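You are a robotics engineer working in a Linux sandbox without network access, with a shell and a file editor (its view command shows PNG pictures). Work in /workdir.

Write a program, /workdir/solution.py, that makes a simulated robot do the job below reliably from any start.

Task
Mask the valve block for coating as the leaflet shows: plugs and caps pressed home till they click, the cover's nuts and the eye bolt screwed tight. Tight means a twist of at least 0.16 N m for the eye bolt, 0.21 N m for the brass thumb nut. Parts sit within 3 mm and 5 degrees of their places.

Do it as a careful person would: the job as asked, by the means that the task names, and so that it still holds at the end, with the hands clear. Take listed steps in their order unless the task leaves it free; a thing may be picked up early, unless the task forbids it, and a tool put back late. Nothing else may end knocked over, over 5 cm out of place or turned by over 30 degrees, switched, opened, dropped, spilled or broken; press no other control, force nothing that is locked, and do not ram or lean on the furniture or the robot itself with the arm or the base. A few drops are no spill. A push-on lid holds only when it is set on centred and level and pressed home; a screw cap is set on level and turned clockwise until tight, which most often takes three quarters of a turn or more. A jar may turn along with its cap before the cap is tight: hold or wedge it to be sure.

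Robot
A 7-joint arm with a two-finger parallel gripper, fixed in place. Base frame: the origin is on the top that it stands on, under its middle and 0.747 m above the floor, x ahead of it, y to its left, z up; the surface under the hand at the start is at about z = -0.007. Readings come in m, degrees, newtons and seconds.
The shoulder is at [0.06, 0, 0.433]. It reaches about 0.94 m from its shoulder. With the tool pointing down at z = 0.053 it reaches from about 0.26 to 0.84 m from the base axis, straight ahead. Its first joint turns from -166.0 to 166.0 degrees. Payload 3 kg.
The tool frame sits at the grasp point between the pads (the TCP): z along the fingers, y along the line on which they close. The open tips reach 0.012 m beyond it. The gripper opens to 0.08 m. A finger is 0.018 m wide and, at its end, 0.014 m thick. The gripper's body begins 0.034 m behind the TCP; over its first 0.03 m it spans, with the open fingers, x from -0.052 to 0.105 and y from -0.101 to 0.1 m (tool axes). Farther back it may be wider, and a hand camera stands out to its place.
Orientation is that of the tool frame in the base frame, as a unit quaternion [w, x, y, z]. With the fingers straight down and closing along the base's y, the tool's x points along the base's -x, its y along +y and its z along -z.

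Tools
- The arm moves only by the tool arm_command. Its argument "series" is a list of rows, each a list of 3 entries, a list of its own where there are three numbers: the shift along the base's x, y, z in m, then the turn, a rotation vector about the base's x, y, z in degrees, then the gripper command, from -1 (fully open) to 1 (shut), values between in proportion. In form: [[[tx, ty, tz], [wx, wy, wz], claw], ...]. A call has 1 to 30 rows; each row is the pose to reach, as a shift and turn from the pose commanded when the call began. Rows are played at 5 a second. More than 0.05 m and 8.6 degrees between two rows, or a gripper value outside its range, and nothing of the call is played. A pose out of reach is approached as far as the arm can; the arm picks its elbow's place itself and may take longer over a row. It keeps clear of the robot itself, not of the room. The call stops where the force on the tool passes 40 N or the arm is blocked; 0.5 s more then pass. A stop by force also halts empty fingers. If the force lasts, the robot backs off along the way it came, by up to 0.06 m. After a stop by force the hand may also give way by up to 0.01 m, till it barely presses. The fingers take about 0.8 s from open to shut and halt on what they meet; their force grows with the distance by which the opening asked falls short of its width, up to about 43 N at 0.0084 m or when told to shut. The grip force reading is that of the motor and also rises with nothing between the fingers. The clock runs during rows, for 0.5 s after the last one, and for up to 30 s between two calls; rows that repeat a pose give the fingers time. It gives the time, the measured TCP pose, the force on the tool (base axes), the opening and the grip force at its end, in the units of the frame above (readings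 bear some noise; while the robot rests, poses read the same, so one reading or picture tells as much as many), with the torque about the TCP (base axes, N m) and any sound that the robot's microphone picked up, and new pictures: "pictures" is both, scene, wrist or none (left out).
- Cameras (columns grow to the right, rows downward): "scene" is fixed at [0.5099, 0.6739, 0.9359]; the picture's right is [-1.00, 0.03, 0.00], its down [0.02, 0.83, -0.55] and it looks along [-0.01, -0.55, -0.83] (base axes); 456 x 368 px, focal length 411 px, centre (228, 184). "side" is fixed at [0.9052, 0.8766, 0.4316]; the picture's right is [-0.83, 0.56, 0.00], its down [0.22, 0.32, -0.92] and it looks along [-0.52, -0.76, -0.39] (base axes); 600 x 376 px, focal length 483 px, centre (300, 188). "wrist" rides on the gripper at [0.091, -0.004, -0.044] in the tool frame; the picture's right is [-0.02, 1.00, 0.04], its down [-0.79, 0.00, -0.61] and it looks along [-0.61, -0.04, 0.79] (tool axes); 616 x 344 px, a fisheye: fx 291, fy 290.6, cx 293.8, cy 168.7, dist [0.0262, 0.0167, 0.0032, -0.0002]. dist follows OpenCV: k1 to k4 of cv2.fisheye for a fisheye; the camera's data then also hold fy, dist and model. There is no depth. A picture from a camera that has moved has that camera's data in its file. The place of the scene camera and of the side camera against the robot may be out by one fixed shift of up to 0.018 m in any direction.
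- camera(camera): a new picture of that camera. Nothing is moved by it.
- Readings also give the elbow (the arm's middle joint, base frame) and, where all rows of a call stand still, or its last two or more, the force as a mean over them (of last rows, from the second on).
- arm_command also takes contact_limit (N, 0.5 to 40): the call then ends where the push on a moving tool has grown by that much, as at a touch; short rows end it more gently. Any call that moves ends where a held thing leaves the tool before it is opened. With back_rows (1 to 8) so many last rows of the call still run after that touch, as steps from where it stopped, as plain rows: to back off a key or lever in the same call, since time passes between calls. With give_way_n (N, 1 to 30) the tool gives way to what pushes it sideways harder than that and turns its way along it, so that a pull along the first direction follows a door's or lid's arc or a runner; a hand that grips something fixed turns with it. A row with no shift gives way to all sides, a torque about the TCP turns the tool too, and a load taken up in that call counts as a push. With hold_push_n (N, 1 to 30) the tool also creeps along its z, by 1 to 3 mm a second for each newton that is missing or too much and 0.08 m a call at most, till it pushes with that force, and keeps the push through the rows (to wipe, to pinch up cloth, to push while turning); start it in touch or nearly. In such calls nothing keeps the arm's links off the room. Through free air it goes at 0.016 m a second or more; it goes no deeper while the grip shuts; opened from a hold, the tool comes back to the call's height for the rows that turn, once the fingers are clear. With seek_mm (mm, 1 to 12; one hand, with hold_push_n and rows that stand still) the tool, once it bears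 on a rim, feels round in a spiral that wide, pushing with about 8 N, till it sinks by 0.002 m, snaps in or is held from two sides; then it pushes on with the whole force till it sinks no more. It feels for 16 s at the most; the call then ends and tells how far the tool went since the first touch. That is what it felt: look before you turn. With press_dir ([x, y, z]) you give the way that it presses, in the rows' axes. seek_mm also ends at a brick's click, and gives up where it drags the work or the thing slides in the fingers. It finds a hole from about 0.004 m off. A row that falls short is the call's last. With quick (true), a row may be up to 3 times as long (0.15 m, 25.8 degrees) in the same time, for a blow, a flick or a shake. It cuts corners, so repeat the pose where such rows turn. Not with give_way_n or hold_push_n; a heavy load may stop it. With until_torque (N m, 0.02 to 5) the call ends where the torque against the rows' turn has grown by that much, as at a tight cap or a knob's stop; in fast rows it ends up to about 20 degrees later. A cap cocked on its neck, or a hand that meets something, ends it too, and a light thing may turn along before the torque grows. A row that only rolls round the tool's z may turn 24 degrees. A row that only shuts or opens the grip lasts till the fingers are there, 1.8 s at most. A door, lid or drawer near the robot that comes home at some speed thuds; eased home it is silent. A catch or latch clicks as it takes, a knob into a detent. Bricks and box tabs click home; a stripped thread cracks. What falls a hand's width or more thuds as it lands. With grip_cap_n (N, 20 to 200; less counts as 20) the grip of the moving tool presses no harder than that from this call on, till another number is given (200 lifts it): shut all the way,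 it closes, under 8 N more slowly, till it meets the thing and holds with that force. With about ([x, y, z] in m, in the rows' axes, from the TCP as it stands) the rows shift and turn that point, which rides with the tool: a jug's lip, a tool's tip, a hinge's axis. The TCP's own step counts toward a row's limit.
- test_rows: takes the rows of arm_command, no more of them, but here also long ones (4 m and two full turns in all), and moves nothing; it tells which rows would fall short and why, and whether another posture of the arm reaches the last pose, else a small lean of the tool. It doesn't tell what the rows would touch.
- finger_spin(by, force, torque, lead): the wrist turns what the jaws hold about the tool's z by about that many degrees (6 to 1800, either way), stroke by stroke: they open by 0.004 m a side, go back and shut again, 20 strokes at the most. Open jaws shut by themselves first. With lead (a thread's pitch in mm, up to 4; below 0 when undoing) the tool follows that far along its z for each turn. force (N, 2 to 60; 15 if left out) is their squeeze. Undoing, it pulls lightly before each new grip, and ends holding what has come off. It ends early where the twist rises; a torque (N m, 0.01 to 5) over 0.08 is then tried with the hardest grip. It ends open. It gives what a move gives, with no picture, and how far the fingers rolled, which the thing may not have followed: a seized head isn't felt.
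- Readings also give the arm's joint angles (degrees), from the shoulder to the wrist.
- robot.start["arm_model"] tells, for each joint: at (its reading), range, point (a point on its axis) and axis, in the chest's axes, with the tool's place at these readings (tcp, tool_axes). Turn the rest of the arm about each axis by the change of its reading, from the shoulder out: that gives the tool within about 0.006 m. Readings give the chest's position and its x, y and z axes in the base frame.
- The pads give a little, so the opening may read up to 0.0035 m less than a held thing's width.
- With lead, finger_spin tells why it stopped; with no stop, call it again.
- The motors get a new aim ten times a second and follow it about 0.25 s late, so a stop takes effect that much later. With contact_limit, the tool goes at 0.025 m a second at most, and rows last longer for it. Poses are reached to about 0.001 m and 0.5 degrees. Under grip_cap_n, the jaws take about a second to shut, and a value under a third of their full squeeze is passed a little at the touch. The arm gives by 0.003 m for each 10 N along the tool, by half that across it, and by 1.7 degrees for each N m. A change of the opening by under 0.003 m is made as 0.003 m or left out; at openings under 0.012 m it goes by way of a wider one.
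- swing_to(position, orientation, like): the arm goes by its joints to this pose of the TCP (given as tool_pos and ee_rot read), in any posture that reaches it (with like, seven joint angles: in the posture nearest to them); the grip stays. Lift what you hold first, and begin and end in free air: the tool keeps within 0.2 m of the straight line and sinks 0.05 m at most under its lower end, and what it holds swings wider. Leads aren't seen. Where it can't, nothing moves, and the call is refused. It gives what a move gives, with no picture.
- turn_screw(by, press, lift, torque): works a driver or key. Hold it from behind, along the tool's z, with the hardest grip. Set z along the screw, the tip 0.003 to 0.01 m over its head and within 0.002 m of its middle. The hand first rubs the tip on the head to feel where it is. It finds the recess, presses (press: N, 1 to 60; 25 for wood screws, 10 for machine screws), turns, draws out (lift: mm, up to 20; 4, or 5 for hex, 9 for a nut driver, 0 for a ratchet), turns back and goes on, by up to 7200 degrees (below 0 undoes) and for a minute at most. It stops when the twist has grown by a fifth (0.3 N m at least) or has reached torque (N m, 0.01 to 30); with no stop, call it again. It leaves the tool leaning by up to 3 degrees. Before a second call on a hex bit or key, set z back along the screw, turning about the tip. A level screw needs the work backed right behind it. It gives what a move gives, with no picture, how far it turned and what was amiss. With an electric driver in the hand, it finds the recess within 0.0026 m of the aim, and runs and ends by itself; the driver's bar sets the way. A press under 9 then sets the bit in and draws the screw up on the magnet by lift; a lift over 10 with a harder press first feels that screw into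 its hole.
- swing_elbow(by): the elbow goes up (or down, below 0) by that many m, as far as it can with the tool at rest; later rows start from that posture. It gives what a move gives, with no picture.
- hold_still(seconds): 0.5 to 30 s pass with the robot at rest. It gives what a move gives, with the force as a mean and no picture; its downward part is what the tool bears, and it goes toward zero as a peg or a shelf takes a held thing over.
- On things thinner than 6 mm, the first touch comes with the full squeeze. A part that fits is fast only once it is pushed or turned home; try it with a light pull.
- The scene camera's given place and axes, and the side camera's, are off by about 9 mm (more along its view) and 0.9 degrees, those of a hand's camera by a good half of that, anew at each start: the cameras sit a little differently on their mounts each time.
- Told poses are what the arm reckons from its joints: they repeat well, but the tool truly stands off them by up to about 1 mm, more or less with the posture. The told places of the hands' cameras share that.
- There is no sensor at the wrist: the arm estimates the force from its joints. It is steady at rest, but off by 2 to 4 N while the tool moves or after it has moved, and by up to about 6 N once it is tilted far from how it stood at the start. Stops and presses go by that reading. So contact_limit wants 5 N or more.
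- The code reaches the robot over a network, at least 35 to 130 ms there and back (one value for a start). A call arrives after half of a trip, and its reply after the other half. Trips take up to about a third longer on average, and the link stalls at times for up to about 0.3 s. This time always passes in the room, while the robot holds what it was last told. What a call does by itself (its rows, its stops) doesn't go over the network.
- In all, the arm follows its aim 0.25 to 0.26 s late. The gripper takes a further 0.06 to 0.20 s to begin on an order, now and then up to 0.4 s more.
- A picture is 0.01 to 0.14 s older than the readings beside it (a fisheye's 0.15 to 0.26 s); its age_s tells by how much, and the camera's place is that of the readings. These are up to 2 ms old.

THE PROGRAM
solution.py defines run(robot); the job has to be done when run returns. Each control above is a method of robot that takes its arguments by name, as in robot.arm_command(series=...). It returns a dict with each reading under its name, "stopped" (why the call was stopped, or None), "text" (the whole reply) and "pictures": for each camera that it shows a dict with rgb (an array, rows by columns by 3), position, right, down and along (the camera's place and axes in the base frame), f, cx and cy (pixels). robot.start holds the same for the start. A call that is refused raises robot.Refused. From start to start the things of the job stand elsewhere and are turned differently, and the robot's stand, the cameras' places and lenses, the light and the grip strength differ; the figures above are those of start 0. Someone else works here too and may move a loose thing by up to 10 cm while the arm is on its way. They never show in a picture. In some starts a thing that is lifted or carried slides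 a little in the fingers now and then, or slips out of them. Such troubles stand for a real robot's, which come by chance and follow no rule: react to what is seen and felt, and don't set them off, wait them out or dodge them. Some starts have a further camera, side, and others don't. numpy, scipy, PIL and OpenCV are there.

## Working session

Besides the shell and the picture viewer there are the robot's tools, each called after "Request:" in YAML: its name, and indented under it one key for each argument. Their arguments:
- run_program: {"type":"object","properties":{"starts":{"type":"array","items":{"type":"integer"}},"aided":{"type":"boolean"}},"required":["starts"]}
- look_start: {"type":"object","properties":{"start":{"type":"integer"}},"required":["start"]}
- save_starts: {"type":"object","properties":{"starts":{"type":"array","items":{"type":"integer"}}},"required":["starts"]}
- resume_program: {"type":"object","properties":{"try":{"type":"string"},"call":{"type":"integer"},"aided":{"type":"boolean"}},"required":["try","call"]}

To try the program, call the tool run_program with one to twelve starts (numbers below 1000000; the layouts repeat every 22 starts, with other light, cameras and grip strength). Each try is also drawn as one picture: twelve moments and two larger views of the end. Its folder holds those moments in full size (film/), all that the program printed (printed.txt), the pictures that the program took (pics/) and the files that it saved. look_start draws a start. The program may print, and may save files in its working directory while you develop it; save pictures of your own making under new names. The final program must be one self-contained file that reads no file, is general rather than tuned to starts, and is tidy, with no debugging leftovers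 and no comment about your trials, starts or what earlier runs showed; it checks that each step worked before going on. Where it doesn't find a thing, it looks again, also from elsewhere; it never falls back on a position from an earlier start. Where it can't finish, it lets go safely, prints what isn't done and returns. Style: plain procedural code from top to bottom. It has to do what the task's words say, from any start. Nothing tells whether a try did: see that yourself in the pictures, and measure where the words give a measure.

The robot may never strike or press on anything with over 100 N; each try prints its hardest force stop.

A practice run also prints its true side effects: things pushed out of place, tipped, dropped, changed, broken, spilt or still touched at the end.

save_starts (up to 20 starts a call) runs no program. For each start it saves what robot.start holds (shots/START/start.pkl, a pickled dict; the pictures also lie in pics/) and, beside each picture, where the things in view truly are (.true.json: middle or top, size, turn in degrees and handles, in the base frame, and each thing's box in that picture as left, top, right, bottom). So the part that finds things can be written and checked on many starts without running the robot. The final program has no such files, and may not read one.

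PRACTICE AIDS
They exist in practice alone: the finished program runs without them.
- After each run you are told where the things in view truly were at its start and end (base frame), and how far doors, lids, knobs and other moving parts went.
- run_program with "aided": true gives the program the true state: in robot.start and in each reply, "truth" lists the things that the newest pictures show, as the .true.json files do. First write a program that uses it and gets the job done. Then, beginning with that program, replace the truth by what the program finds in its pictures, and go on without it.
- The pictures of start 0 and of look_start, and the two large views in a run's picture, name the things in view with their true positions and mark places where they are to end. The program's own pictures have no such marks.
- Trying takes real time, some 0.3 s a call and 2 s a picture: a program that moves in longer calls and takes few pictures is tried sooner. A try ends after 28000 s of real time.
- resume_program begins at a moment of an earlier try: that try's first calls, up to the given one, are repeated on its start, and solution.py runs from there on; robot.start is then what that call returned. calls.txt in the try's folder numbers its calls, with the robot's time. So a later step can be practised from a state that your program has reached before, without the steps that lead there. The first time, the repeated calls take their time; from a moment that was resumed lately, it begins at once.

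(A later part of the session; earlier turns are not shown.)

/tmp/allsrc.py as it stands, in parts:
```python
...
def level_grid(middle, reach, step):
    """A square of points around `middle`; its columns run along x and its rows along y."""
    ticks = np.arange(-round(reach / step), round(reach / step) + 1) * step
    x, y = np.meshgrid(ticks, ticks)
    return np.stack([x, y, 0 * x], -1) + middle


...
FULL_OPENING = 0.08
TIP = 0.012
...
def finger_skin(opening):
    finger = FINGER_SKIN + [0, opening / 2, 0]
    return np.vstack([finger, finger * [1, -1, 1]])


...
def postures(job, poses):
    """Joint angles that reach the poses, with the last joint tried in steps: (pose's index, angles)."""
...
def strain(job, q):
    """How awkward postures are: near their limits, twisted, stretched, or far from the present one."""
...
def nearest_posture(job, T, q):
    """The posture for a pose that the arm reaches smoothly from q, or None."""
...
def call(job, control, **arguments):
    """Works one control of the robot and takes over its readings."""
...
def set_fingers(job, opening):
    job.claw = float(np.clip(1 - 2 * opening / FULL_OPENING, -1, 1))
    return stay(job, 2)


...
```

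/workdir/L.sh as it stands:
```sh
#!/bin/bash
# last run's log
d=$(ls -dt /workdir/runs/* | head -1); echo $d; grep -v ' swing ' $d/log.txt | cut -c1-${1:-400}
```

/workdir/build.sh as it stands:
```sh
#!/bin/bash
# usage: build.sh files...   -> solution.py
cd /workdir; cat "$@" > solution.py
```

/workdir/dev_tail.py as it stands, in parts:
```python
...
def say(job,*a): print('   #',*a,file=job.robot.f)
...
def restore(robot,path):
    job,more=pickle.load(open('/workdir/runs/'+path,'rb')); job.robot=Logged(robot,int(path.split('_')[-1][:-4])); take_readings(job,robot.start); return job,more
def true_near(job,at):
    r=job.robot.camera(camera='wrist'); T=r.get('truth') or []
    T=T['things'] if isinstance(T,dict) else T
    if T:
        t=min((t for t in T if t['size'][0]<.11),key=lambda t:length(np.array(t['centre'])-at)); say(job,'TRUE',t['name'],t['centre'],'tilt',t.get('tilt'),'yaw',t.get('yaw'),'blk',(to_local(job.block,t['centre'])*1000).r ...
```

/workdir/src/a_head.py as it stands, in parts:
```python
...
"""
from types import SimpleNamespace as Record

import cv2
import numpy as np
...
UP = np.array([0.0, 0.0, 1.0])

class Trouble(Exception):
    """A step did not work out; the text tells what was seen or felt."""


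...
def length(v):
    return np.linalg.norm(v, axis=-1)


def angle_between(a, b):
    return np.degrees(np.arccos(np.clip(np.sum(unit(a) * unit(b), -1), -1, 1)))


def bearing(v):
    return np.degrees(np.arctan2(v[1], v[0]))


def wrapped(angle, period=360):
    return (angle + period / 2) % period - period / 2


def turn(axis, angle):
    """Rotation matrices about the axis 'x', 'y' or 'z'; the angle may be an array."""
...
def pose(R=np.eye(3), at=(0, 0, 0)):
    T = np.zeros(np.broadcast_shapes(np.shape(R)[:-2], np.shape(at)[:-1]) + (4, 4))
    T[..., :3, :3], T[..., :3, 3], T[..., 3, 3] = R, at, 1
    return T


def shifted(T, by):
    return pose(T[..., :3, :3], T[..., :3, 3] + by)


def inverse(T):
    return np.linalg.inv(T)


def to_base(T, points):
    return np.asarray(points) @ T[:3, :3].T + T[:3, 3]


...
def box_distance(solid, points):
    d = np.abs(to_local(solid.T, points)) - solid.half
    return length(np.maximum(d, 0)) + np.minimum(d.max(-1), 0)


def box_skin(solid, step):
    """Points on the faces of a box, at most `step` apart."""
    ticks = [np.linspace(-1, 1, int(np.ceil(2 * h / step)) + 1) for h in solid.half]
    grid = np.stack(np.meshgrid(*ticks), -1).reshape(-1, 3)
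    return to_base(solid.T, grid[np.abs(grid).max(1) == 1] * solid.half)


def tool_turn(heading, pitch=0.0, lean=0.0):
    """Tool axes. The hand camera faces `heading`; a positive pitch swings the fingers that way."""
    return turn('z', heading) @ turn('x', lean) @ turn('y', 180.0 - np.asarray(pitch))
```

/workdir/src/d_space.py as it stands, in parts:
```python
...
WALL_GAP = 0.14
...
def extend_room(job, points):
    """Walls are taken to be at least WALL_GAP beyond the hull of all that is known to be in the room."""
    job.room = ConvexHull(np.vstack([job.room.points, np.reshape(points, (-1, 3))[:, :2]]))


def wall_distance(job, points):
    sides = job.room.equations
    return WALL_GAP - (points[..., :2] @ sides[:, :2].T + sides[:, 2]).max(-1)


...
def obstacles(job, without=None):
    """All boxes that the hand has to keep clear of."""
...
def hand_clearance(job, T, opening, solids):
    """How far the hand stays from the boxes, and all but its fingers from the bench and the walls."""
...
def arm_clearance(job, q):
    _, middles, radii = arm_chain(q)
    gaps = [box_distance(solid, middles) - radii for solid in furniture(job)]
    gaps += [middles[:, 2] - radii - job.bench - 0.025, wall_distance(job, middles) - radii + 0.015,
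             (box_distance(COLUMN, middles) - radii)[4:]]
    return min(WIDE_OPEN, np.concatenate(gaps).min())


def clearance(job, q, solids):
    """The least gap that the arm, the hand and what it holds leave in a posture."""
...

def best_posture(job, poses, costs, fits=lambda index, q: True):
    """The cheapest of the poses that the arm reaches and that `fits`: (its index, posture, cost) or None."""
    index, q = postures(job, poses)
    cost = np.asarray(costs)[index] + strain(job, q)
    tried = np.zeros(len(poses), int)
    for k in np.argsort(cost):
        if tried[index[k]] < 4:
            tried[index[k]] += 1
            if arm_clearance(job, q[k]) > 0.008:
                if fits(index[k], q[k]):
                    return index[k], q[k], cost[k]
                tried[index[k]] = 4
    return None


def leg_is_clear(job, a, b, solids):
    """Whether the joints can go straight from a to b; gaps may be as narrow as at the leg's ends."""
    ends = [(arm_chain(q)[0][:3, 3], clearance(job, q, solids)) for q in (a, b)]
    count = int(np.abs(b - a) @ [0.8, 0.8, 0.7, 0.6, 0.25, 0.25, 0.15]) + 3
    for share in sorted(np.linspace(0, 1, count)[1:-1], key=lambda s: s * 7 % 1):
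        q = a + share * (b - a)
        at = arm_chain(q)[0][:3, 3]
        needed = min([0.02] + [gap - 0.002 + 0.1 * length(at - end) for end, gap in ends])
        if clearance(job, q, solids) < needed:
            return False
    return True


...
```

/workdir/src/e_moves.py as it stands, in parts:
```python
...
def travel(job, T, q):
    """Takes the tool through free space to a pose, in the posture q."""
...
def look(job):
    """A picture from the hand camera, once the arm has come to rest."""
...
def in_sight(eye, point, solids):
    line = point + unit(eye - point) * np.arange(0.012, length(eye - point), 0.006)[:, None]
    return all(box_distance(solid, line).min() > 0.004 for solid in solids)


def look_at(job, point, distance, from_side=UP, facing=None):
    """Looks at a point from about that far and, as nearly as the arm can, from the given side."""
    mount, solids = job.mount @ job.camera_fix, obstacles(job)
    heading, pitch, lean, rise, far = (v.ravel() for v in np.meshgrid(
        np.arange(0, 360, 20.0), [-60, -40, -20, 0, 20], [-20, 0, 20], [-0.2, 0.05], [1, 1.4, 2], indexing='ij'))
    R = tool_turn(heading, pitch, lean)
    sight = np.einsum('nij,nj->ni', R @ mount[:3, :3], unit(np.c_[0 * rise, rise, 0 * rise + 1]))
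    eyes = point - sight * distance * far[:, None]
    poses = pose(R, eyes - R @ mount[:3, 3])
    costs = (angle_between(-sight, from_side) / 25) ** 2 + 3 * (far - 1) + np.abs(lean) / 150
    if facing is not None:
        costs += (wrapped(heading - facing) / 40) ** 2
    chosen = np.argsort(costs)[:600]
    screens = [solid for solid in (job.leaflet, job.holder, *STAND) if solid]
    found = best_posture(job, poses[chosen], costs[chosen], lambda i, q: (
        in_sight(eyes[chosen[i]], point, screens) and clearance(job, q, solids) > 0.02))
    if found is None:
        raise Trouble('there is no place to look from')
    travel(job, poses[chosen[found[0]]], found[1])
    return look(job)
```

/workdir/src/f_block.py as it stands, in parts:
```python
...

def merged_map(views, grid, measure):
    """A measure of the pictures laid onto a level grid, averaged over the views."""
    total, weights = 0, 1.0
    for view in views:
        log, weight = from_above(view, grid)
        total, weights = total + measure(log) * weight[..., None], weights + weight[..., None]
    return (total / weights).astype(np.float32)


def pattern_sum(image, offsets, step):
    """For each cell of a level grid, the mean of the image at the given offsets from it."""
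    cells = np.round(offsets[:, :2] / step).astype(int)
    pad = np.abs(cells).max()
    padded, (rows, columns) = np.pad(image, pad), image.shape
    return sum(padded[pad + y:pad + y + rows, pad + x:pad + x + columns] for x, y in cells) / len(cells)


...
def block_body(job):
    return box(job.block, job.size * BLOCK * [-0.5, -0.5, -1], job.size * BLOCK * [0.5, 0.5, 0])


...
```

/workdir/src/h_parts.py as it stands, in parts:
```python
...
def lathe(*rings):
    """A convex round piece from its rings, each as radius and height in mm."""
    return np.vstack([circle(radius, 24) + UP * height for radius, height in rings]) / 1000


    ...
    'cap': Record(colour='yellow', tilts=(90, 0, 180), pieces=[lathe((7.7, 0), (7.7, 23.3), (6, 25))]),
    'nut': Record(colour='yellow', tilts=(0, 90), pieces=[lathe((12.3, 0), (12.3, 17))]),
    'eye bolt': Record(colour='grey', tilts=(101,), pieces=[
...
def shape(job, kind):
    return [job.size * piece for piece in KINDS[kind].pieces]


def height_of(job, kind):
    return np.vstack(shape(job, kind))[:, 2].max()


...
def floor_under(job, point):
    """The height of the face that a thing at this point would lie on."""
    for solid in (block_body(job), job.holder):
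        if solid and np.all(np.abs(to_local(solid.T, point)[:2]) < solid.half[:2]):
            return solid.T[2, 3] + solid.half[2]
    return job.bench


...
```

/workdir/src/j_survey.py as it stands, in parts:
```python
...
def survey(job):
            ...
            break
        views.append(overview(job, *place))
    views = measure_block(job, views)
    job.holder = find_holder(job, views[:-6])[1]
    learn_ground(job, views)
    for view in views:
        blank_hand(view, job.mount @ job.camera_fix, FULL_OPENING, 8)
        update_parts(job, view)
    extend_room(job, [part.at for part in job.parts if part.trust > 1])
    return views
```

```bash
cd /workdir; ./L.sh 260
```

```text
/workdir/runs/018_start0
   # [[-164.  164.]
 [ -99.   99.]
 [-164.  164.]
 [   6.  174.]
 [-164.  164.]
 [ -33.  179.]
 [-209.  119.]]
   # rel [-0.3 -0.4 -3.5] [-0.9  1.  -3. ] q7 -8.5 [ 19.  46.   1. 110.  -2.  25.  -8.]
102 105.5 arm_c {'rows': (1, [0.0, 0.0, -1.5], 0.0, 1.0)} [0.6283, 0.2124, 0.0739] F [-2.6, 0.3, 2.0] M 0.06 o 0.0262 43.4
103 107.2 arm_c {'until_torque': 0.15, 'rows': (6, [-0.0, -0.0, -0.4], 119.5, 1.0)} [0.6284, 0.2124, 0.0735] F [-1.8, -0.8, 3.4] M 0.12 o 0.0262 43.1
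   # rel [-0.2 -0.4 -3.9] [-1.8 -0.8  3.4] q7 89.6 [ 42.  49. -20. 108.  32.  29.  90.]
   # TRUE brass thumb nut [0.629, 0.213, 0.065] tilt 0 yaw -90.0 blk [-97.1  34.9  33.3]
105 108.4 arm_c {'rows': (2, [0, 0, 0], 0.0, 0.1)} [0.6284, 0.2127, 0.0722] F [-1.4, -0.4, 0.3] M 0.07 o 0.0362 0.0
106 111.5 arm_c {'rows': (13, [-0.0, -0.0, -0.0], 288.2, 0.1)} [0.6287, 0.2133, 0.0719] F [-0.4, -0.1, -0.6] M 0.02 o 0.0362 0.0
   # rel [ 0.1  0.5 -5.5] [-0.4 -0.1 -0.6] q7 -149.9 [ -10.   53.   30.  106.  -46.   34. -150.]
107 112.7 arm_c {'rows': (2, [0, 0, 0], 0.0, 1.0)} [0.6288, 0.213, 0.0718] F [-1.0, -1.1, 0.0] M 0.04 o 0.0256 43.6
108 114.8 arm_c {'until_torque': 0.15, 'rows': (12, [-0.0, -0.0, -0.9], 260.4, 1.0)} [0.6285, 0.2121, 0.0717] F [-0.5, -2.0, 0.7] M -0.02 o 0.0256 42.9 stopped in row 6: the torque grew by the amount asked; the commanded pose is now the measured one
   # rel [-0.1 -0.7 -5.7] [-0.5 -2.   0.7] q7 -62.0 [  6.  47.  13. 108. -23.  27. -62.]
   # TRUE brass thumb nut [0.629, 0.213, 0.065] tilt 0 yaw 171.0 blk [-97.1  34.9  33.3]
   # 8.870262384414673
   # checkpoint 109
110 116.0 arm_c {'rows': (2, [0, 0, 0], 0.0, 0.1)} [0.6285, 0.212, 0.0717] F [-0.8, -0.6, 0.6] M -0.04 o 0.0357 0.0
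111 116.9 arm_c {'rows': (2, [-0.0, -0.0, -0.0], 40.0, 0.1)} [0.6289, 0.2125, 0.0715] F [0.4, -0.4, -0.3] M 0.05 o 0.0357 0.1
112 118.3 arm_c {'rows': (4, [-0.0, -0.0, -0.0], 3.0, 0.1)} [0.6289, 0.2123, 0.0715] F [-0.8, 0.2, -0.4] M 0.07 o 0.0357 0.1
113 119.4 arm_c {'rows': (2, [0, 0, 0], 0.0, 1.0)} [0.6289, 0.2122, 0.0715] F [-1.2, -0.4, -0.2] M 0.05 o 0.0261 43.0
114 120.6 arm_c {'rows': (3, [0, 0, 0], 0.0, 1.0)} [0.6289, 0.2122, 0.0715] F [-1.2, -0.4, -0.2] M 0.06 o 0.0261 42.9
115 121.7 arm_c {'rows': (3, [-0.0, -0.0, -0.0], 2.0, 1.0)} [0.6288, 0.2122, 0.0715] F [0.5, -0.2, 0.6] M 0.07 o 0.0261 44.0
116 122.8 arm_c {'rows': (3, [-0.0, -0.0, -0.0], 2.0, 1.0)} [0.6288, 0.2122, 0.0714] F [1.0, -0.4, 0.4] M 0.1 o 0.0261 43.0
117 124.0 arm_c {'rows': (3, [-0.0, -0.0, -0.0], 2.0, 1.0)} [0.6288, 0.2122, 0.0714] F [1.7, -1.1, 0.7] M 0.11 o 0.0261 42.6
   # TRUE brass thumb nut [0.629, 0.213, 0.065] tilt 0 yaw 165.0 blk [-97.1  34.9  33.3]
119 125.2 arm_c {'rows': (3, [-0.0, -0.0, -0.0], 2.0, 1.0)} [0.6288, 0.2122, 0.0714] F [-0.1, -0.2, 0.8] M 0.08 o 0.0261 42.1
120 126.3 arm_c {'rows': (3, [-0.0, -0.0, -0.0], 2.0, 1.0)} [0.6288, 0.2122, 0.0714] F [-0.9, 0.6, 0.1] M 0.03 o 0.0261 43.5
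121 127.4 arm_c {'rows': (3, [-0.0, -0.0, -0.0], 2.0, 1.0)} [0.6288, 0.2121, 0.0714] F [-0.7, 0.4, -0.1] M -0.02 o 0.0261 43.0
   # TRUE brass thumb nut [0.629, 0.213, 0.065] tilt 0 yaw 158.0 blk [-97.1  34.9  33.3]
123 128.6 arm_c {'rows': (3, [-0.0, -0.0, -0.0], 2.0, 1.0)} [0.6287, 0.2121, 0.0714] F [-0.4, 0.6, -0.5] M -0.04 o 0.0261 43.0
124 129.8 arm_c {'rows': (3, [-0.0, -0.0, -0.0], 2.0, 1.0)} [0.6287, 0.2121, 0.0714] F [-0.8, 0.4, -0.2] M -0.06 o 0.0261 43.0
125 130.9 arm_c {'rows': (3, [-0.0, -0.0, -0.0], 2.0, 1.0)} [0.6287, 0.2121, 0.0714] F [-0.3, 0.0, 0.2] M -0.07 o 0.0261 43.1
   # TRUE brass thumb nut [0.629, 0.213, 0.065] tilt 0 yaw 153.0 blk [-97.1  34.9  33.3]
127 132.1 arm_c {'rows': (3, [-0.0, -0.0, -0.0], 2.0, 1.0)} [0.6287, 0.2121, 0.0714] F [-0.8, 0.8, 0.2] M -0.12 o 0.0261 43.1
128 133.2 arm_c {'rows': (3, [-0.0, -0.0, -0.0], 2.0, 1.0)} [0.6287, 0.2121, 0.0714] F [-0.9, 0.5, -0.4] M -0.12 o 0.0261 42.5
129 134.4 arm_c {'rows': (3, [-0.0, -0.0, -0.0], 2.0, 1.0)} [0.6286, 0.2121, 0.0714] F [-0.4, 0.2, -0.3] M -0.06 o 0.0261 43.4
   # TRUE brass thumb nut [0.629, 0.213, 0.065] tilt 0 yaw 147.0 blk [-97.1  34.9  33.3]
131 135.6 arm_c {'rows': (2, [0, 0, 0], 0.0, 0.1)} [0.6287, 0.2121, 0.0714] F [-0.2, 0.4, -0.3] M -0.06 o 0.0362 0.1
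132 136.7 arm_c {'rows': (3, [0, 0, 0], 0.0, 0.1)} [0.6287, 0.2121, 0.0714] F [-0.1, 0.3, -0.2] M -0.07 o 0.0362 0.1
133 137.6 arm_c {'rows': (2, [0, 0, 0], 0.0, 0.1)} [0.6287, 0.2121, 0.0714] F [-0.2, 0.4, -0.3] M -0.06 o 0.0362 0.2
134 138.4 arm_c {'rows': (1, [-0.0, -0.0, -0.0], 15.0, 0.1)} [0.6283, 0.2124, 0.0719] F [0.3, 0.1, 0.5] M 0.05 o 0.0362 0.0
135 139.5 arm_c {'rows': (2, [0, 0, 0], 0.0, 1.0)} [0.6285, 0.2124, 0.0721] F [1.4, 0.3, 0.0] M 0.03 o 0.026 42.7
136 143.4 arm_c {'until_torque': 0.2, 'rows': (15, [-0.0, -0.0, -0.0], 15.0, 1.0)} [0.6285, 0.2124, 0.0721] F [-1.3, -0.8, -0.3] M 0.17 o 0.026 43.9
   # TRUE brass thumb nut [0.629, 0.213, 0.065] tilt 0 yaw 132.0 blk [-97.1  34.9  33.3]
138 144.8 arm_c {'rows': (2, [0, 0, 0], 0.0, 0.1)} [0.6285, 0.2124, 0.072] F [-1.4, -0.9, -0.3] M 0.14 o 0.0358 0.1
139 145.6 arm_c {'rows': (1, [-0.0, -0.0, -0.0], 15.0, 0.1)} [0.6278, 0.2119, 0.0714] F [-0.4, -0.5, 0.6] M 0.15 o 0.0358 0.1
140 146.7 arm_c {'rows': (2, [0, 0, 0], 0.0, 1.0)} [0.6286, 0.2122, 0.0716] F [-0.9, 0.1, 0.9] M 0.18 o 0.0261 43.0
141 150.2 arm_c {'until_torque': 0.25, 'rows': (15, [-0.0, -0.0, -0.0], 15.0, 1.0)} [0.6285, 0.2121, 0.0715] F [-1.5, 0.4, -1.4] M 0.07 o 0.0261 43.2
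   # TRUE brass thumb nut [0.628, 0.213, 0.065] tilt 0 yaw 116.0 blk [-96.6  34.1  33.3]
143 151.4 arm_c {'rows': (2, [0, 0, 0], 0.0, 0.1)} [0.6285, 0.2121, 0.0715] F [-1.2, 0.5, -1.4] M 0.07 o 0.0362 0.1
144 152.2 arm_c {'rows': (1, [-0.0, -0.0, -0.0], 15.0, 0.1)} [0.6283, 0.2122, 0.0713] F [-0.9, -0.1, 0.2] M -0.09 o 0.0362 0.1
145 153.3 arm_c {'rows': (2, [0, 0, 0], 0.0, 1.0)} [0.6285, 0.2122, 0.0713] F [0.0, 0.4, 0.2] M -0.05 o 0.0258 42.9
146 156.8 arm_c {'until_torque': 0.3, 'rows': (15, [-0.0, -0.0, -0.0], 15.0, 1.0)} [0.6284, 0.2122, 0.0713] F [-2.2, -0.1, 0.2] M -0.1 o 0.0258 43.3
   # TRUE brass thumb nut [0.628, 0.213, 0.065] tilt 0 yaw 101.0 blk [-96.6  34.1  33.3]
148 158.2 arm_c {'rows': (2, [0, 0, 0], 0.0, 0.1)} [0.6285, 0.2122, 0.0712] F [-2.1, -0.1, 0.1] M -0.12 o 0.0358 0.1
149 159.0 arm_c {'rows': (1, [-0.0, -0.0, -0.0], 15.0, 0.1)} [0.6279, 0.2129, 0.0717] F [-0.9, -1.4, 1.8] M 0.08 o 0.0358 0.1
150 160.1 arm_c {'rows': (2, [0, 0, 0], 0.0, 1.0)} [0.6281, 0.2126, 0.0715] F [-0.8, -0.5, 2.3] M 0.05 o 0.0261 42.8
151 163.6 arm_c {'until_torque': 0.35, 'rows': (15, [-0.0, -0.0, -0.0], 15.0, 1.0)} [0.6281, 0.2126, 0.0714] F [-1.8, 0.1, -0.8] M 0.08 o 0.0261 43.3
   # TRUE brass thumb nut [0.628, 0.213, 0.065] tilt 0 yaw 87.0 blk [-96.6  34.1  33.3]
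153 164.8 arm_c {'rows': (2, [0, 0, 0], 0.0, 0.1)} [0.6281, 0.2126, 0.0714] F [-1.6, -0.2, -0.8] M 0.08 o 0.0362 0.0
154 165.6 arm_c {'rows': (1, [-0.0, -0.0, -0.0], 15.0, 0.1)} [0.6278, 0.2124, 0.0712] F [-1.0, -0.6, -2.4] M 0.06 o 0.0362 0.0
155 166.9 arm_c {'rows': (2, [0, 0, 0], 0.0, 1.0)} [0.6282, 0.2124, 0.0712] F [0.5, 0.5, -1.7] M 0.1 o 0.026 42.9
156 170.4 arm_c {'until_torque': 0.4, 'rows': (15, [-0.0, -0.0, -0.0], 15.0, 1.0)} [0.6285, 0.2122, 0.0713] F [-1.7, 0.4, -1.1] M 0.11 o 0.026 43.1
   # TRUE brass thumb nut [0.628, 0.213, 0.065] tilt 0 yaw 72.0 blk [-96.6  34.1  33.3]
```

```bash
cd /workdir && cat > m8.py <<'E'
def rel(job,P): say(job,'rel',(1000*(job.tool-P)[:3,3]).round(1),job.force,'q',job.q.round())
def roll(job,by,step=24,sink=0,rest=0,**o):
    n=int(np.ceil(abs(by)/step)); z=job.tool[:3,2]
    sh=np.minimum(np.arange(1,n+rest+1)/n,1)
    return call(job,'arm_command',series=[[(z*sink*s).tolist(),(z*by*s).tolist(),job.claw] for s in sh],**o)
def run(robot):
    job,m=restore(robot,'016_start0/ck_101.pkl'); P=m['P']; t0=time.time(); rel(job,P); true_near(job,job.tool[:3,3])
    for by,step in ((10,3),(10,3),(10,3),(20,4),(20,4),(20,4),(20,4),(20,4),(40,10),(5,1),(15,1),(60,20)):
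        set_fingers(job,.036); roll(job,-by); a=set_fingers(job,0); b=roll(job,by,step); c=set_fingers(job,.036)
        say(job,'TW',by,step,[r['wrist_torque'][2] for r in (a,b,c)],round(b['wrist_torque'][2]-c['wrist_torque'][2],2),a['opening'],b['opening'],b['wrist_force']); true_near(job,job.tool[:3,3])
E
./build.sh src/*.py dev_tail.py m8.py
```

```text
(no output)
```

Request:
resume_program:
  try: "016_start0"
  call: 107
  aided: true

```text
start 0: the program ran to its end; ended at 330 s after 73 calls; force stops 0; side effects: the hand isn't clear of mk plate; picture: runs/019_start0/film.png
truly, at the start (base frame, m): flange cover middle [0.372, 0.278, -0.001], turned -148.0 degrees; red masking plug middle [0.263, 0.058, 0.006], turned -105.0 degrees; red masking plug middle [0.301, 0.184, 0.006], turned -90.0 degrees; blue masking plug middle [0.396, -0.001, 0.002], turned -71.0 degrees; blue masking plug middle [0.535, -0.034, 0.002], turned 147.0 degrees; blue masking plug middle [0.257, -0.032, 0.002], turned 137.0 degrees; green masking plug middle [0.401, -0.2, 0.001], turned -160.0 degrees; green masking plug middle [0.237, -0.189, 0.0], turned -33.0 degrees; yellow stud cap middle [0.352, -0.276, 0.001], turned -134.0 degrees; yellow stud cap middle [0.814, 0.333, 0.001], turned 55.0 degrees; yellow stud cap middle [0.497, 0.243, 0.001], turned 54.0 degrees; yellow stud cap middle [0.478, 0.362, 0.001], turned 35.0 degrees; brass thumb nut middle [0.381, 0.076, 0.002], turned 30.0 degrees; brass thumb nut middle [0.197, -0.25, 0.002], turned 51.0 degrees; eye bolt middle [0.473, -0.091, 0.001], turned 8.0 degrees; valve block middle [0.551, 0.147, 0.027], turned -120.0 degrees
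truly, at the end (base frame, m): flange cover middle [0.599, 0.231, 0.043], turned -120.0 degrees; red masking plug middle [0.263, 0.058, 0.006], turned -105.0 degrees; red masking plug middle [0.301, 0.184, 0.006], turned -90.0 degrees; blue masking plug middle [0.396, -0.001, 0.002], turned -71.0 degrees; blue masking plug middle [0.257, -0.032, 0.002], turned 137.0 degrees; green masking plug middle [0.237, -0.189, 0.0], turned -33.0 degrees; yellow stud cap middle [0.814, 0.333, 0.001], turned 55.0 degrees; yellow stud cap middle [0.497, 0.243, 0.001], turned 54.0 degrees; yellow stud cap middle [0.478, 0.362, 0.001], turned 35.0 degrees; brass thumb nut middle [0.629, 0.213, 0.058], turned 142.0 degrees; brass thumb nut middle [0.197, -0.25, 0.002], turned 51.0 degrees; valve block middle [0.55, 0.147, 0.027], turned -120.0 degrees; leaflet middle [0.751, -0.063, 0.119], turned -136.0 degrees; plug holder middle [0.328, -0.096, 0.004], turned -127.0 degrees
```

```bash
cd /workdir; ./L.sh 260 | grep -E '#|heard|stop'
```

```text
   # rel [ -0.8  -0.8 -11.6] [-0.6 -1.2 -1.1] q [ 16.  47.   4. 110.  -9.  23.  -3.]
   # TRUE brass thumb nut [0.629, 0.213, 0.058] tilt 0 yaw 34.0 blk [-97.1  34.9  26.3]
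   # TW 10 3 [0.02, 0.11, 0.12] -0.01 0.0261 0.0261 [-1.5, 0.3, -0.8]
   # TRUE brass thumb nut [0.629, 0.213, 0.058] tilt 0 yaw 24.0 blk [-97.1  34.9  26.3]
   # TW 10 3 [-0.03, 0.04, 0.01] 0.03 0.0256 0.0256 [0.0, 2.2, -1.7]
   # TRUE brass thumb nut [0.629, 0.213, 0.058] tilt 0 yaw 14.0 blk [-97.1  34.9  26.3]
   # TW 10 3 [0.06, 0.07, 0.06] 0.01 0.0262 0.0262 [-1.6, 0.3, 0.1]
   # TRUE brass thumb nut [0.629, 0.213, 0.058] tilt 0 yaw 4.0 blk [-97.1  34.9  26.3]
   # TW 20 4 [0.02, 0.12, 0.16] -0.04 0.0256 0.0256 [-2.0, 0.9, -2.4]
   # TRUE brass thumb nut [0.629, 0.213, 0.058] tilt 0 yaw -16.0 blk [-97.1  34.9  26.3]
   # TW 20 4 [0.1, 0.09, 0.09] 0.0 0.0261 0.0261 [-2.1, 1.7, 0.9]
   # TRUE brass thumb nut [0.629, 0.213, 0.058] tilt 0 yaw -37.0 blk [-97.1  34.9  26.3]
   # TW 20 4 [0.18, 0.03, 0.01] 0.02 0.0262 0.0262 [-2.3, 0.3, -2.0]
   # TRUE brass thumb nut [0.629, 0.213, 0.058] tilt 0 yaw -57.0 blk [-97.1  34.9  26.3]
   # TW 20 4 [0.07, 0.03, 0.06] -0.03 0.0256 0.0256 [-2.4, 0.8, -0.5]
   # TRUE brass thumb nut [0.629, 0.213, 0.058] tilt 0 yaw -77.0 blk [-97.1  34.9  26.3]
   # TW 20 4 [-0.1, 0.07, 0.05] 0.02 0.0261 0.0261 [-1.9, 0.8, 0.7]
   # TRUE brass thumb nut [0.629, 0.213, 0.058] tilt 0 yaw -97.0 blk [-97.1  34.9  26.3]
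   # TW 40 10 [0.09, 0.02, 0.02] 0.0 0.0256 0.0256 [-1.5, 0.5, -2.1]
   # TRUE brass thumb nut [0.629, 0.213, 0.058] tilt 0 yaw -137.0 blk [-97.1  34.9  26.3]
   # TW 5 1 [0.03, 0.04, 0.02] 0.02 0.026 0.026 [-2.0, 0.8, -1.9]
   # TRUE brass thumb nut [0.629, 0.213, 0.058] tilt 0 yaw -142.0 blk [-97.1  34.9  26.3]
   # TW 15 1 [0.16, 0.2, 0.18] 0.02 0.0261 0.0261 [-2.2, 0.4, 0.3]
   # TRUE brass thumb nut [0.629, 0.213, 0.058] tilt 0 yaw -158.0 blk [-97.1  34.9  26.3]
   # TW 60 20 [0.08, 0.24, -0.01] 0.25 0.026 0.026 [-0.3, 3.7, -1.4]
   # TRUE brass thumb nut [0.629, 0.213, 0.058] tilt 0 yaw 142.0 blk [-97.1  34.9  26.3]
```

```bash
cd /workdir && sed -i 's/for by,step in (.*):$/for by,step in ((3,3),(5,3),(5,3),(5,3),(5,3),(10,3),(10,3),(20,4),(60,20),(90,20)):/' m8.py && ./build.sh src/*.py dev_tail.py m8.py; tail -2 runs/019_start0/calls.txt
```

```text
179 329.6 s arm_command
180 329.7 s camera
```

Request:
resume_program:
  try: "019_start0"
  call: 180
  aided: true

```text
start 0: the program ran to its end; ended at 383 s after 61 calls; force stops 0; side effects: the hand isn't clear of mk plate; picture: runs/020_start0/film.png
truly, at the start (base frame, m): flange cover middle [0.372, 0.278, -0.001], turned -148.0 degrees; red masking plug middle [0.263, 0.058, 0.006], turned -105.0 degrees; red masking plug middle [0.301, 0.184, 0.006], turned -90.0 degrees; blue masking plug middle [0.396, -0.001, 0.002], turned -71.0 degrees; blue masking plug middle [0.535, -0.034, 0.002], turned 147.0 degrees; blue masking plug middle [0.257, -0.032, 0.002], turned 137.0 degrees; green masking plug middle [0.401, -0.2, 0.001], turned -160.0 degrees; green masking plug middle [0.237, -0.189, 0.0], turned -33.0 degrees; yellow stud cap middle [0.352, -0.276,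 0.001], turned -134.0 degrees; yellow stud cap middle [0.814, 0.333, 0.001], turned 55.0 degrees; yellow stud cap middle [0.497, 0.243, 0.001], turned 54.0 degrees; yellow stud cap middle [0.478, 0.362, 0.001], turned 35.0 degrees; brass thumb nut middle [0.381, 0.076, 0.002], turned 30.0 degrees; brass thumb nut middle [0.197, -0.25, 0.002], turned 51.0 degrees; eye bolt middle [0.473, -0.091, 0.001], turned 8.0 degrees; valve block middle [0.551, 0.147, 0.027], turned -120.0 degrees
truly, at the end (base frame, m): flange cover middle [0.598, 0.231, 0.043], turned -120.0 degrees; red masking plug middle [0.263, 0.058, 0.006], turned -105.0 degrees; red masking plug middle [0.301, 0.184, 0.006], turned -90.0 degrees; blue masking plug middle [0.396, -0.001, 0.002], turned -71.0 degrees; blue masking plug middle [0.257, -0.032, 0.002], turned 137.0 degrees; green masking plug middle [0.237, -0.189, 0.0], turned -33.0 degrees; yellow stud cap middle [0.814, 0.333, 0.001], turned 55.0 degrees; yellow stud cap middle [0.497, 0.243, 0.001], turned 54.0 degrees; yellow stud cap middle [0.478, 0.362, 0.001], turned 35.0 degrees; brass thumb nut middle [0.628, 0.213, 0.057], turned 95.0 degrees; brass thumb nut middle [0.197, -0.25, 0.002], turned 51.0 degrees; valve block middle [0.55, 0.147, 0.027], turned -120.0 degrees; leaflet middle [0.751, -0.063, 0.119], turned -136.0 degrees; plug holder middle [0.328, -0.096, 0.004], turned -127.0 degrees
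```

```bash
cd /workdir; ./L.sh 260 | grep -E '#|heard|stop'
```

```text
   # rel [ -0.9  -1.1 -11.7] [-0.3  1.2 -0.9] q [ 15.  47.   5. 109.  -9.  24.  -2.]
   # TRUE brass thumb nut [0.629, 0.213, 0.058] tilt 0 yaw 142.0 blk [-97.1  34.9  26.3]
   # TW 3 3 [0.0, 0.28, 0.07] 0.21 0.0258 0.0258 [-1.0, -0.1, -2.2]
   # TRUE brass thumb nut [0.629, 0.213, 0.058] tilt 0 yaw 139.0 blk [-97.1  34.9  26.3]
   # TW 5 3 [0.06, 0.22, 0.0] 0.22 0.0256 0.0256 [-1.6, 0.4, -0.3]
   # TRUE brass thumb nut [0.629, 0.213, 0.058] tilt 0 yaw 135.0 blk [-97.1  34.9  26.3]
   # TW 5 3 [-0.03, 0.22, 0.02] 0.2 0.0258 0.0256 [-1.0, 0.5, 0.1]
   # TRUE brass thumb nut [0.629, 0.213, 0.058] tilt 0 yaw 134.0 blk [-97.1  34.9  26.3]
   # TW 5 3 [0.01, 0.24, 0.07] 0.17 0.026 0.0256 [-1.5, -0.8, -0.9]
   # TRUE brass thumb nut [0.629, 0.213, 0.058] tilt 0 yaw 134.0 blk [-97.1  34.9  26.3]
   # TW 5 3 [0.02, 0.31, 0.14] 0.17 0.026 0.0256 [-2.1, -0.1, -2.1]
   # TRUE brass thumb nut [0.629, 0.213, 0.058] tilt 0 yaw 133.0 blk [-97.1  34.9  26.3]
   # TW 10 3 [0.11, 0.11, -0.01] 0.12 0.0262 0.0256 [-1.8, -0.7, -2.0]
   # TRUE brass thumb nut [0.629, 0.213, 0.058] tilt 0 yaw 133.0 blk [-97.1  34.9  26.3]
   # TW 10 3 [0.12, 0.26, 0.15] 0.11 0.0262 0.0256 [-3.3, -0.3, 0.6]
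   # TRUE brass thumb nut [0.629, 0.213, 0.058] tilt 0 yaw 133.0 blk [-97.1  34.9  26.3]
   # TW 20 4 [0.02, 0.27, 0.09] 0.18 0.0261 0.0262 [-1.2, -0.8, -0.2]
   # TRUE brass thumb nut [0.629, 0.213, 0.058] tilt 0 yaw 121.0 blk [-97.1  34.9  26.3]
   # TW 60 20 [0.17, 0.11, 0.02] 0.09 0.0262 0.0261 [-2.2, 1.4, -2.0]
   # TRUE brass thumb nut [0.628, 0.213, 0.057] tilt 0 yaw 97.0 blk [-96.6  34.1  25.3]
   # TW 90 20 [0.04, 0.25, 0.08] 0.17 0.026 0.0261 [-0.2, 1.6, -0.4]
   # TRUE brass thumb nut [0.628, 0.213, 0.057] tilt 0 yaw 95.0 blk [-96.6  34.1  25.3]
```

```bash
cd /workdir
python3 - <<'E'
import re
def sub(f,a,b):
    s=open(f).read(); assert a in s,(f,a); open(f,'w').write(s.replace(a,b))
sub('src/a_head.py','from types import SimpleNamespace as Record\n\n','')
sub('src/a_head.py','class Trouble(Exception):','''class Record:
    """Named values that belong together."""

    def __init__(self, **values):
        vars(self).update(values)


class Trouble(Exception):''')
s=open('src/d_space.py').read()
a=s.index('def best_posture'); b=s.index('def leg_is_clear')
s=s[:a]+'''def reachable(job, poses, costs):
    """Yields those of the poses that the arm reaches, each with its best posture, the cheapest first."""
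    index, q = postures(job, poses)
    cost = np.asarray(costs)[index] + strain(job, q)
    tried = np.zeros(len(poses), int)
    for k in np.argsort(cost):
        if tried[index[k]] < 4:
            tried[index[k]] += 1
            if arm_clearance(job, q[k]) > 0.008:
                tried[index[k]] = 4
                yield Record(index=index[k], T=poses[index[k]], q=q[k], cost=cost[k])


'''+s[b:]
open('src/d_space.py','w').write(s)
s=open('src/e_moves.py').read()
a=s.index('    found = best_posture(')
s=s[:a]+'''    for way in reachable(job, poses[chosen], costs[chosen]):
        if in_sight(eyes[chosen[way.index]], point, screens) and clearance(job, way.q, solids) > 0.02:
            travel(job, way.T, way.q)
            return look(job)
    raise Trouble('there is no place to look from')


'''
open('src/e_moves.py','w').write(s)
s=open('src/f_block.py').read()
a=s.index('def merged_map'); b=s.index('def pattern_sum'); open('src/f_block.py','w').write(s[:a]+s[b:])
sub('src/h_parts.py',"tilts=(0, 90), pieces=[lathe((12.3, 0), (12.3, 17))]","tilts=(0, 90, 180),\n                  pieces=[lathe((8, 0), (8, 5)), lathe((12.6, 5), (12.6, 17))]")
sub('src/j_survey.py',"""    extend_room(job, [part.at for part in job.parts if part.trust > 1])
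""","""    known = np.vstack([part.at for part in job.parts if part.trust > 1] + [box_skin(block_body(job), 1)])
    job.worktop = ConvexHull(known[:, :2])
    extend_room(job, known)
""")
sub('src/d_space.py','''def wall_distance(job, points):
    sides = job.room.equations
    return WALL_GAP - (points[..., :2] @ sides[:, :2].T + sides[:, 2]).max(-1)
''','''def depth_inside(hull, points):
    return -(points[..., :2] @ hull.equations[:, :2].T + hull.equations[:, 2]).max(-1)


def wall_distance(job, points):
    return WALL_GAP + depth_inside(job.room, points)
''')
E
cat > src/k_grasp.py <<'E'
# ---------------------------------------------------------------- choosing grasps

HOVER = 0.04
PLAY = 0.016


def grip_width(job, kind):
    return job.size * {'cap': 0.0154, 'nut': 0.0265, 'eye bolt': 0.034, 'cover': 0.044}.get(kind, 0.011)


def tilt_of(T):
    return angle_between(T[:3, 2], UP)


def grasp(job, kind, slant, spin=0):
    """The tool's pose in a part's frame: the fingers come in at `slant` to its axis and close across it,
    with the camera on the side of the part's lower end."""
    ahead = TIP * np.cos(np.radians(slant)) + 0.009 * np.sin(np.radians(slant))
    height = {'cap': job.size * 0.003 + ahead, 'nut': 0.003 + ahead, 'cover': 0.002 + ahead,
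              'eye bolt': job.size * 0.0325 + 0.002}.get(kind, job.size * 0.015 + 0.001 + ahead)
    return pose(turn('z', spin - 90) @ turn('y', 180 - slant), UP * height)


def off_floor(job, T, opening):
    """A grasp, raised if the fingertips would meet the face below."""
    tips = to_base(T, [(x, y, TIP) for x in (-0.009, 0.009) for y in (-0.014 - opening / 2, 0.014 + opening / 2)])
    return shifted(T, UP * max(floor_under(job, T[:3, 3]) + 0.001 - tips[:, 2].min(), 0))


def from_overhead(job, part, poses, opening, costs=0):
    """Yields those of the poses that the hand can sink into from above, the roomiest and easiest first."""
    poses, solids = np.reshape(poses, (-1, 4, 4)), obstacles(job, part)
    openings, gaps = np.zeros(len(poses)) + opening, np.zeros(len(poses))
    for i in np.unique(postures(job, poses)[0]):
        gaps[i] = hand_clearance(job, poses[i], openings[i], solids)
    usable = np.flatnonzero(gaps > 0.0008)
    for way in reachable(job, poses[usable], (costs + 0.002 / np.maximum(gaps, 1e-4))[usable]):
        way.index = usable[way.index]
        way.opening, way.above = openings[way.index], shifted(way.T, UP * HOVER)
        way.q = nearest_posture(job, way.above, way.q)
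        if way.q is not None and all(hand_clearance(job, shifted(way.T, UP * rise), way.opening, solids) > 0.001
                                     for rise in (HOVER / 2, HOVER)):
            yield way


def first(ways):
    return next(ways, None)


def seat_pose(job, seat):
    return job.block @ pose(at=job.size * seat.at)


def way_to_seat(job, part, seat, in_hand):
    """The best tool pose that has a part in its seat, when it is held like that, or None."""
    spins = np.arange(0, 360, 180 if part.kind == 'cover' else 10)
    poses = seat_pose(job, seat) @ pose(turn('z', spins)) @ inverse(in_hand)
    return first(from_overhead(job, part, poses, grip_width(job, part.kind) + PLAY / 2))


def fitting_grasps(job, part, T, seat):
    """The grasps (in its frame) by which a part that lies at T could go to its seat, and their costs."""
    tilt, opening = tilt_of(T), grip_width(job, part.kind) + PLAY
    if tilt < 20:
        spins = range(0, 360, 180 if part.kind == 'cover' else 30)
        return [(grasp(job, part.kind, 0, spin), 0) for spin in spins]
    found = []
    for pitch in () if part.kind == 'nut' or tilt > 150 else (35, 41, 46, 51):
        held = inverse(T) @ off_floor(job, T @ grasp(job, part.kind, tilt - pitch), opening)
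        way = way_to_seat(job, part, seat, inverse(held))
        if way:
            found.append((held, way.cost))
    return found


def way_to_fit(job, part, seat):
    """The best way to take a part so that it can go to its seat without a new grip, or None."""
    grasps = fitting_grasps(job, part, part.T, seat)
    return first(from_overhead(job, part, [part.T @ held for held, _ in grasps],
                               grip_width(job, part.kind) + PLAY, np.array([cost for _, cost in grasps])))


def wrong_way_up(part):
    return tilt_of(part.T) > (20 if part.kind == 'nut' else 150)


def way_to_shift(job, part):
    """The best way to take a part just to lay it elsewhere, or None. Askew grips are a last resort."""
    lying = 20 < tilt_of(part.T) < 150
    corners = to_base(part.T, np.vstack(shape(job, part.kind)))
    handle = to_base(part.T, UP * job.size * (0.0325 if part.kind == 'eye bolt' else 0.026))
    square = (0, 180) if lying or part.kind == 'cover' else range(0, 360, 20)
    any_pitch = range(-30, 51, 10)
    choices = [(square, any_pitch), (range(0, 360, 15), any_pitch)]
    if wrong_way_up(part):
        choices.insert(0, ([0] if lying else square, [50]))
    for skews, pitches in choices:
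        poses, openings, costs = [], [], []
        for skew, pitch, lean in ((s, p, l) for s in skews for p in pitches for l in (0, -10, 10)):
            R = tool_turn(bearing(part.T[:, 0]) - 90 + skew, pitch, lean)
            by_handle = skew in square and part.kind not in ('cap', 'nut', 'cover') and tilt_of(part.T) < 150
            at = handle if by_handle else part.at
            opening = 2 * np.abs((corners - at) @ R[:, 1]).max() + 0.008
            if opening < FULL_OPENING:
                poses.append(off_floor(job, pose(R, at), opening))
                openings.append(opening)
                costs.append(abs(pitch) / 60 + abs(lean) / 15
                             + (skew not in square) * min(abs(wrapped(skew, 180)), 15 + abs(wrapped(skew, 90))) / 15)
        way = first(from_overhead(job, part, poses, np.array(openings), np.array(costs)))
        if way:
            return way
    return None


def free_spots(job, part):
    """Places on the bench with room around them, the handiest first."""
    grid = level_grid(np.r_[job.middle[:2], job.bench], 0.42, 0.02).reshape(-1, 3)
    gaps = [box_distance(solid, grid + UP * rise) for solid in obstacles(job, part) for rise in (0.01, 0.08)]
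    gap = np.min(gaps + [depth_inside(job.worktop, grid) + 0.045], 0)
    cost = 0.1 / np.maximum(gap, 1e-3) + ((length(grid[:, :2]) - 0.52) / 0.22) ** 2
    spots = []
    for i in np.argsort(cost):
        if gap[i] > height_of(job, part.kind) and len(spots) < 18 and all(length(grid[i] - spot) > 0.05 for spot in spots):
            spots.append(grid[i])
    return spots


def way_to_lay(job, seat=None):
    """Where to lay the held part down; if a seat is given, so that it can be fitted from there."""
    part, opening = job.held, job.opening + PLAY
    load = to_base(job.in_hand, np.vstack(shape(job, part.kind)))
    height = 0.0005 - (np.vstack([load, finger_skin(opening)]) @ job.rest_turn[2]).min()
    turns, spots = turn('z', np.arange(0, 360, 20)) @ job.rest_turn, free_spots(job, part)
    lays = [pose(turns, spot + UP * height) for spot in spots]
    grasps = fitting_grasps(job, part, lays[0][0] @ job.in_hand, seat)[:4] if seat and lays else []
    for k in range(0, len(lays) if grasps else 0, 3):
        some = np.vstack(lays[k:k + 3])
        picks = [T @ job.in_hand @ held for T in some for held, _ in grasps]
        costs = np.tile([cost for _, cost in grasps], len(some))
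        for pick in from_overhead(job, part, picks, opening, costs):
            way = first(from_overhead(job, part, some[pick.index // len(grasps)], opening))
            if way:
                return way
    for poses in lays:
        way = first(from_overhead(job, part, poses, opening))
        if way:
            return way
    raise Trouble('there is no free place on the bench')


E
cat > t7.py <<'E'
# offline planning test
from devlib import *
import __main__; __main__.Record=Record
B=pickle.load(open('blocks.pkl','rb')); print(type(B),vars(B[0]).keys())
E
python3 t7.py
```

```text
<class 'dict'> dict_keys(['block', 'size', 'filled', 'camera_fix', 'bench', 'leaflet', 'holder'])
```

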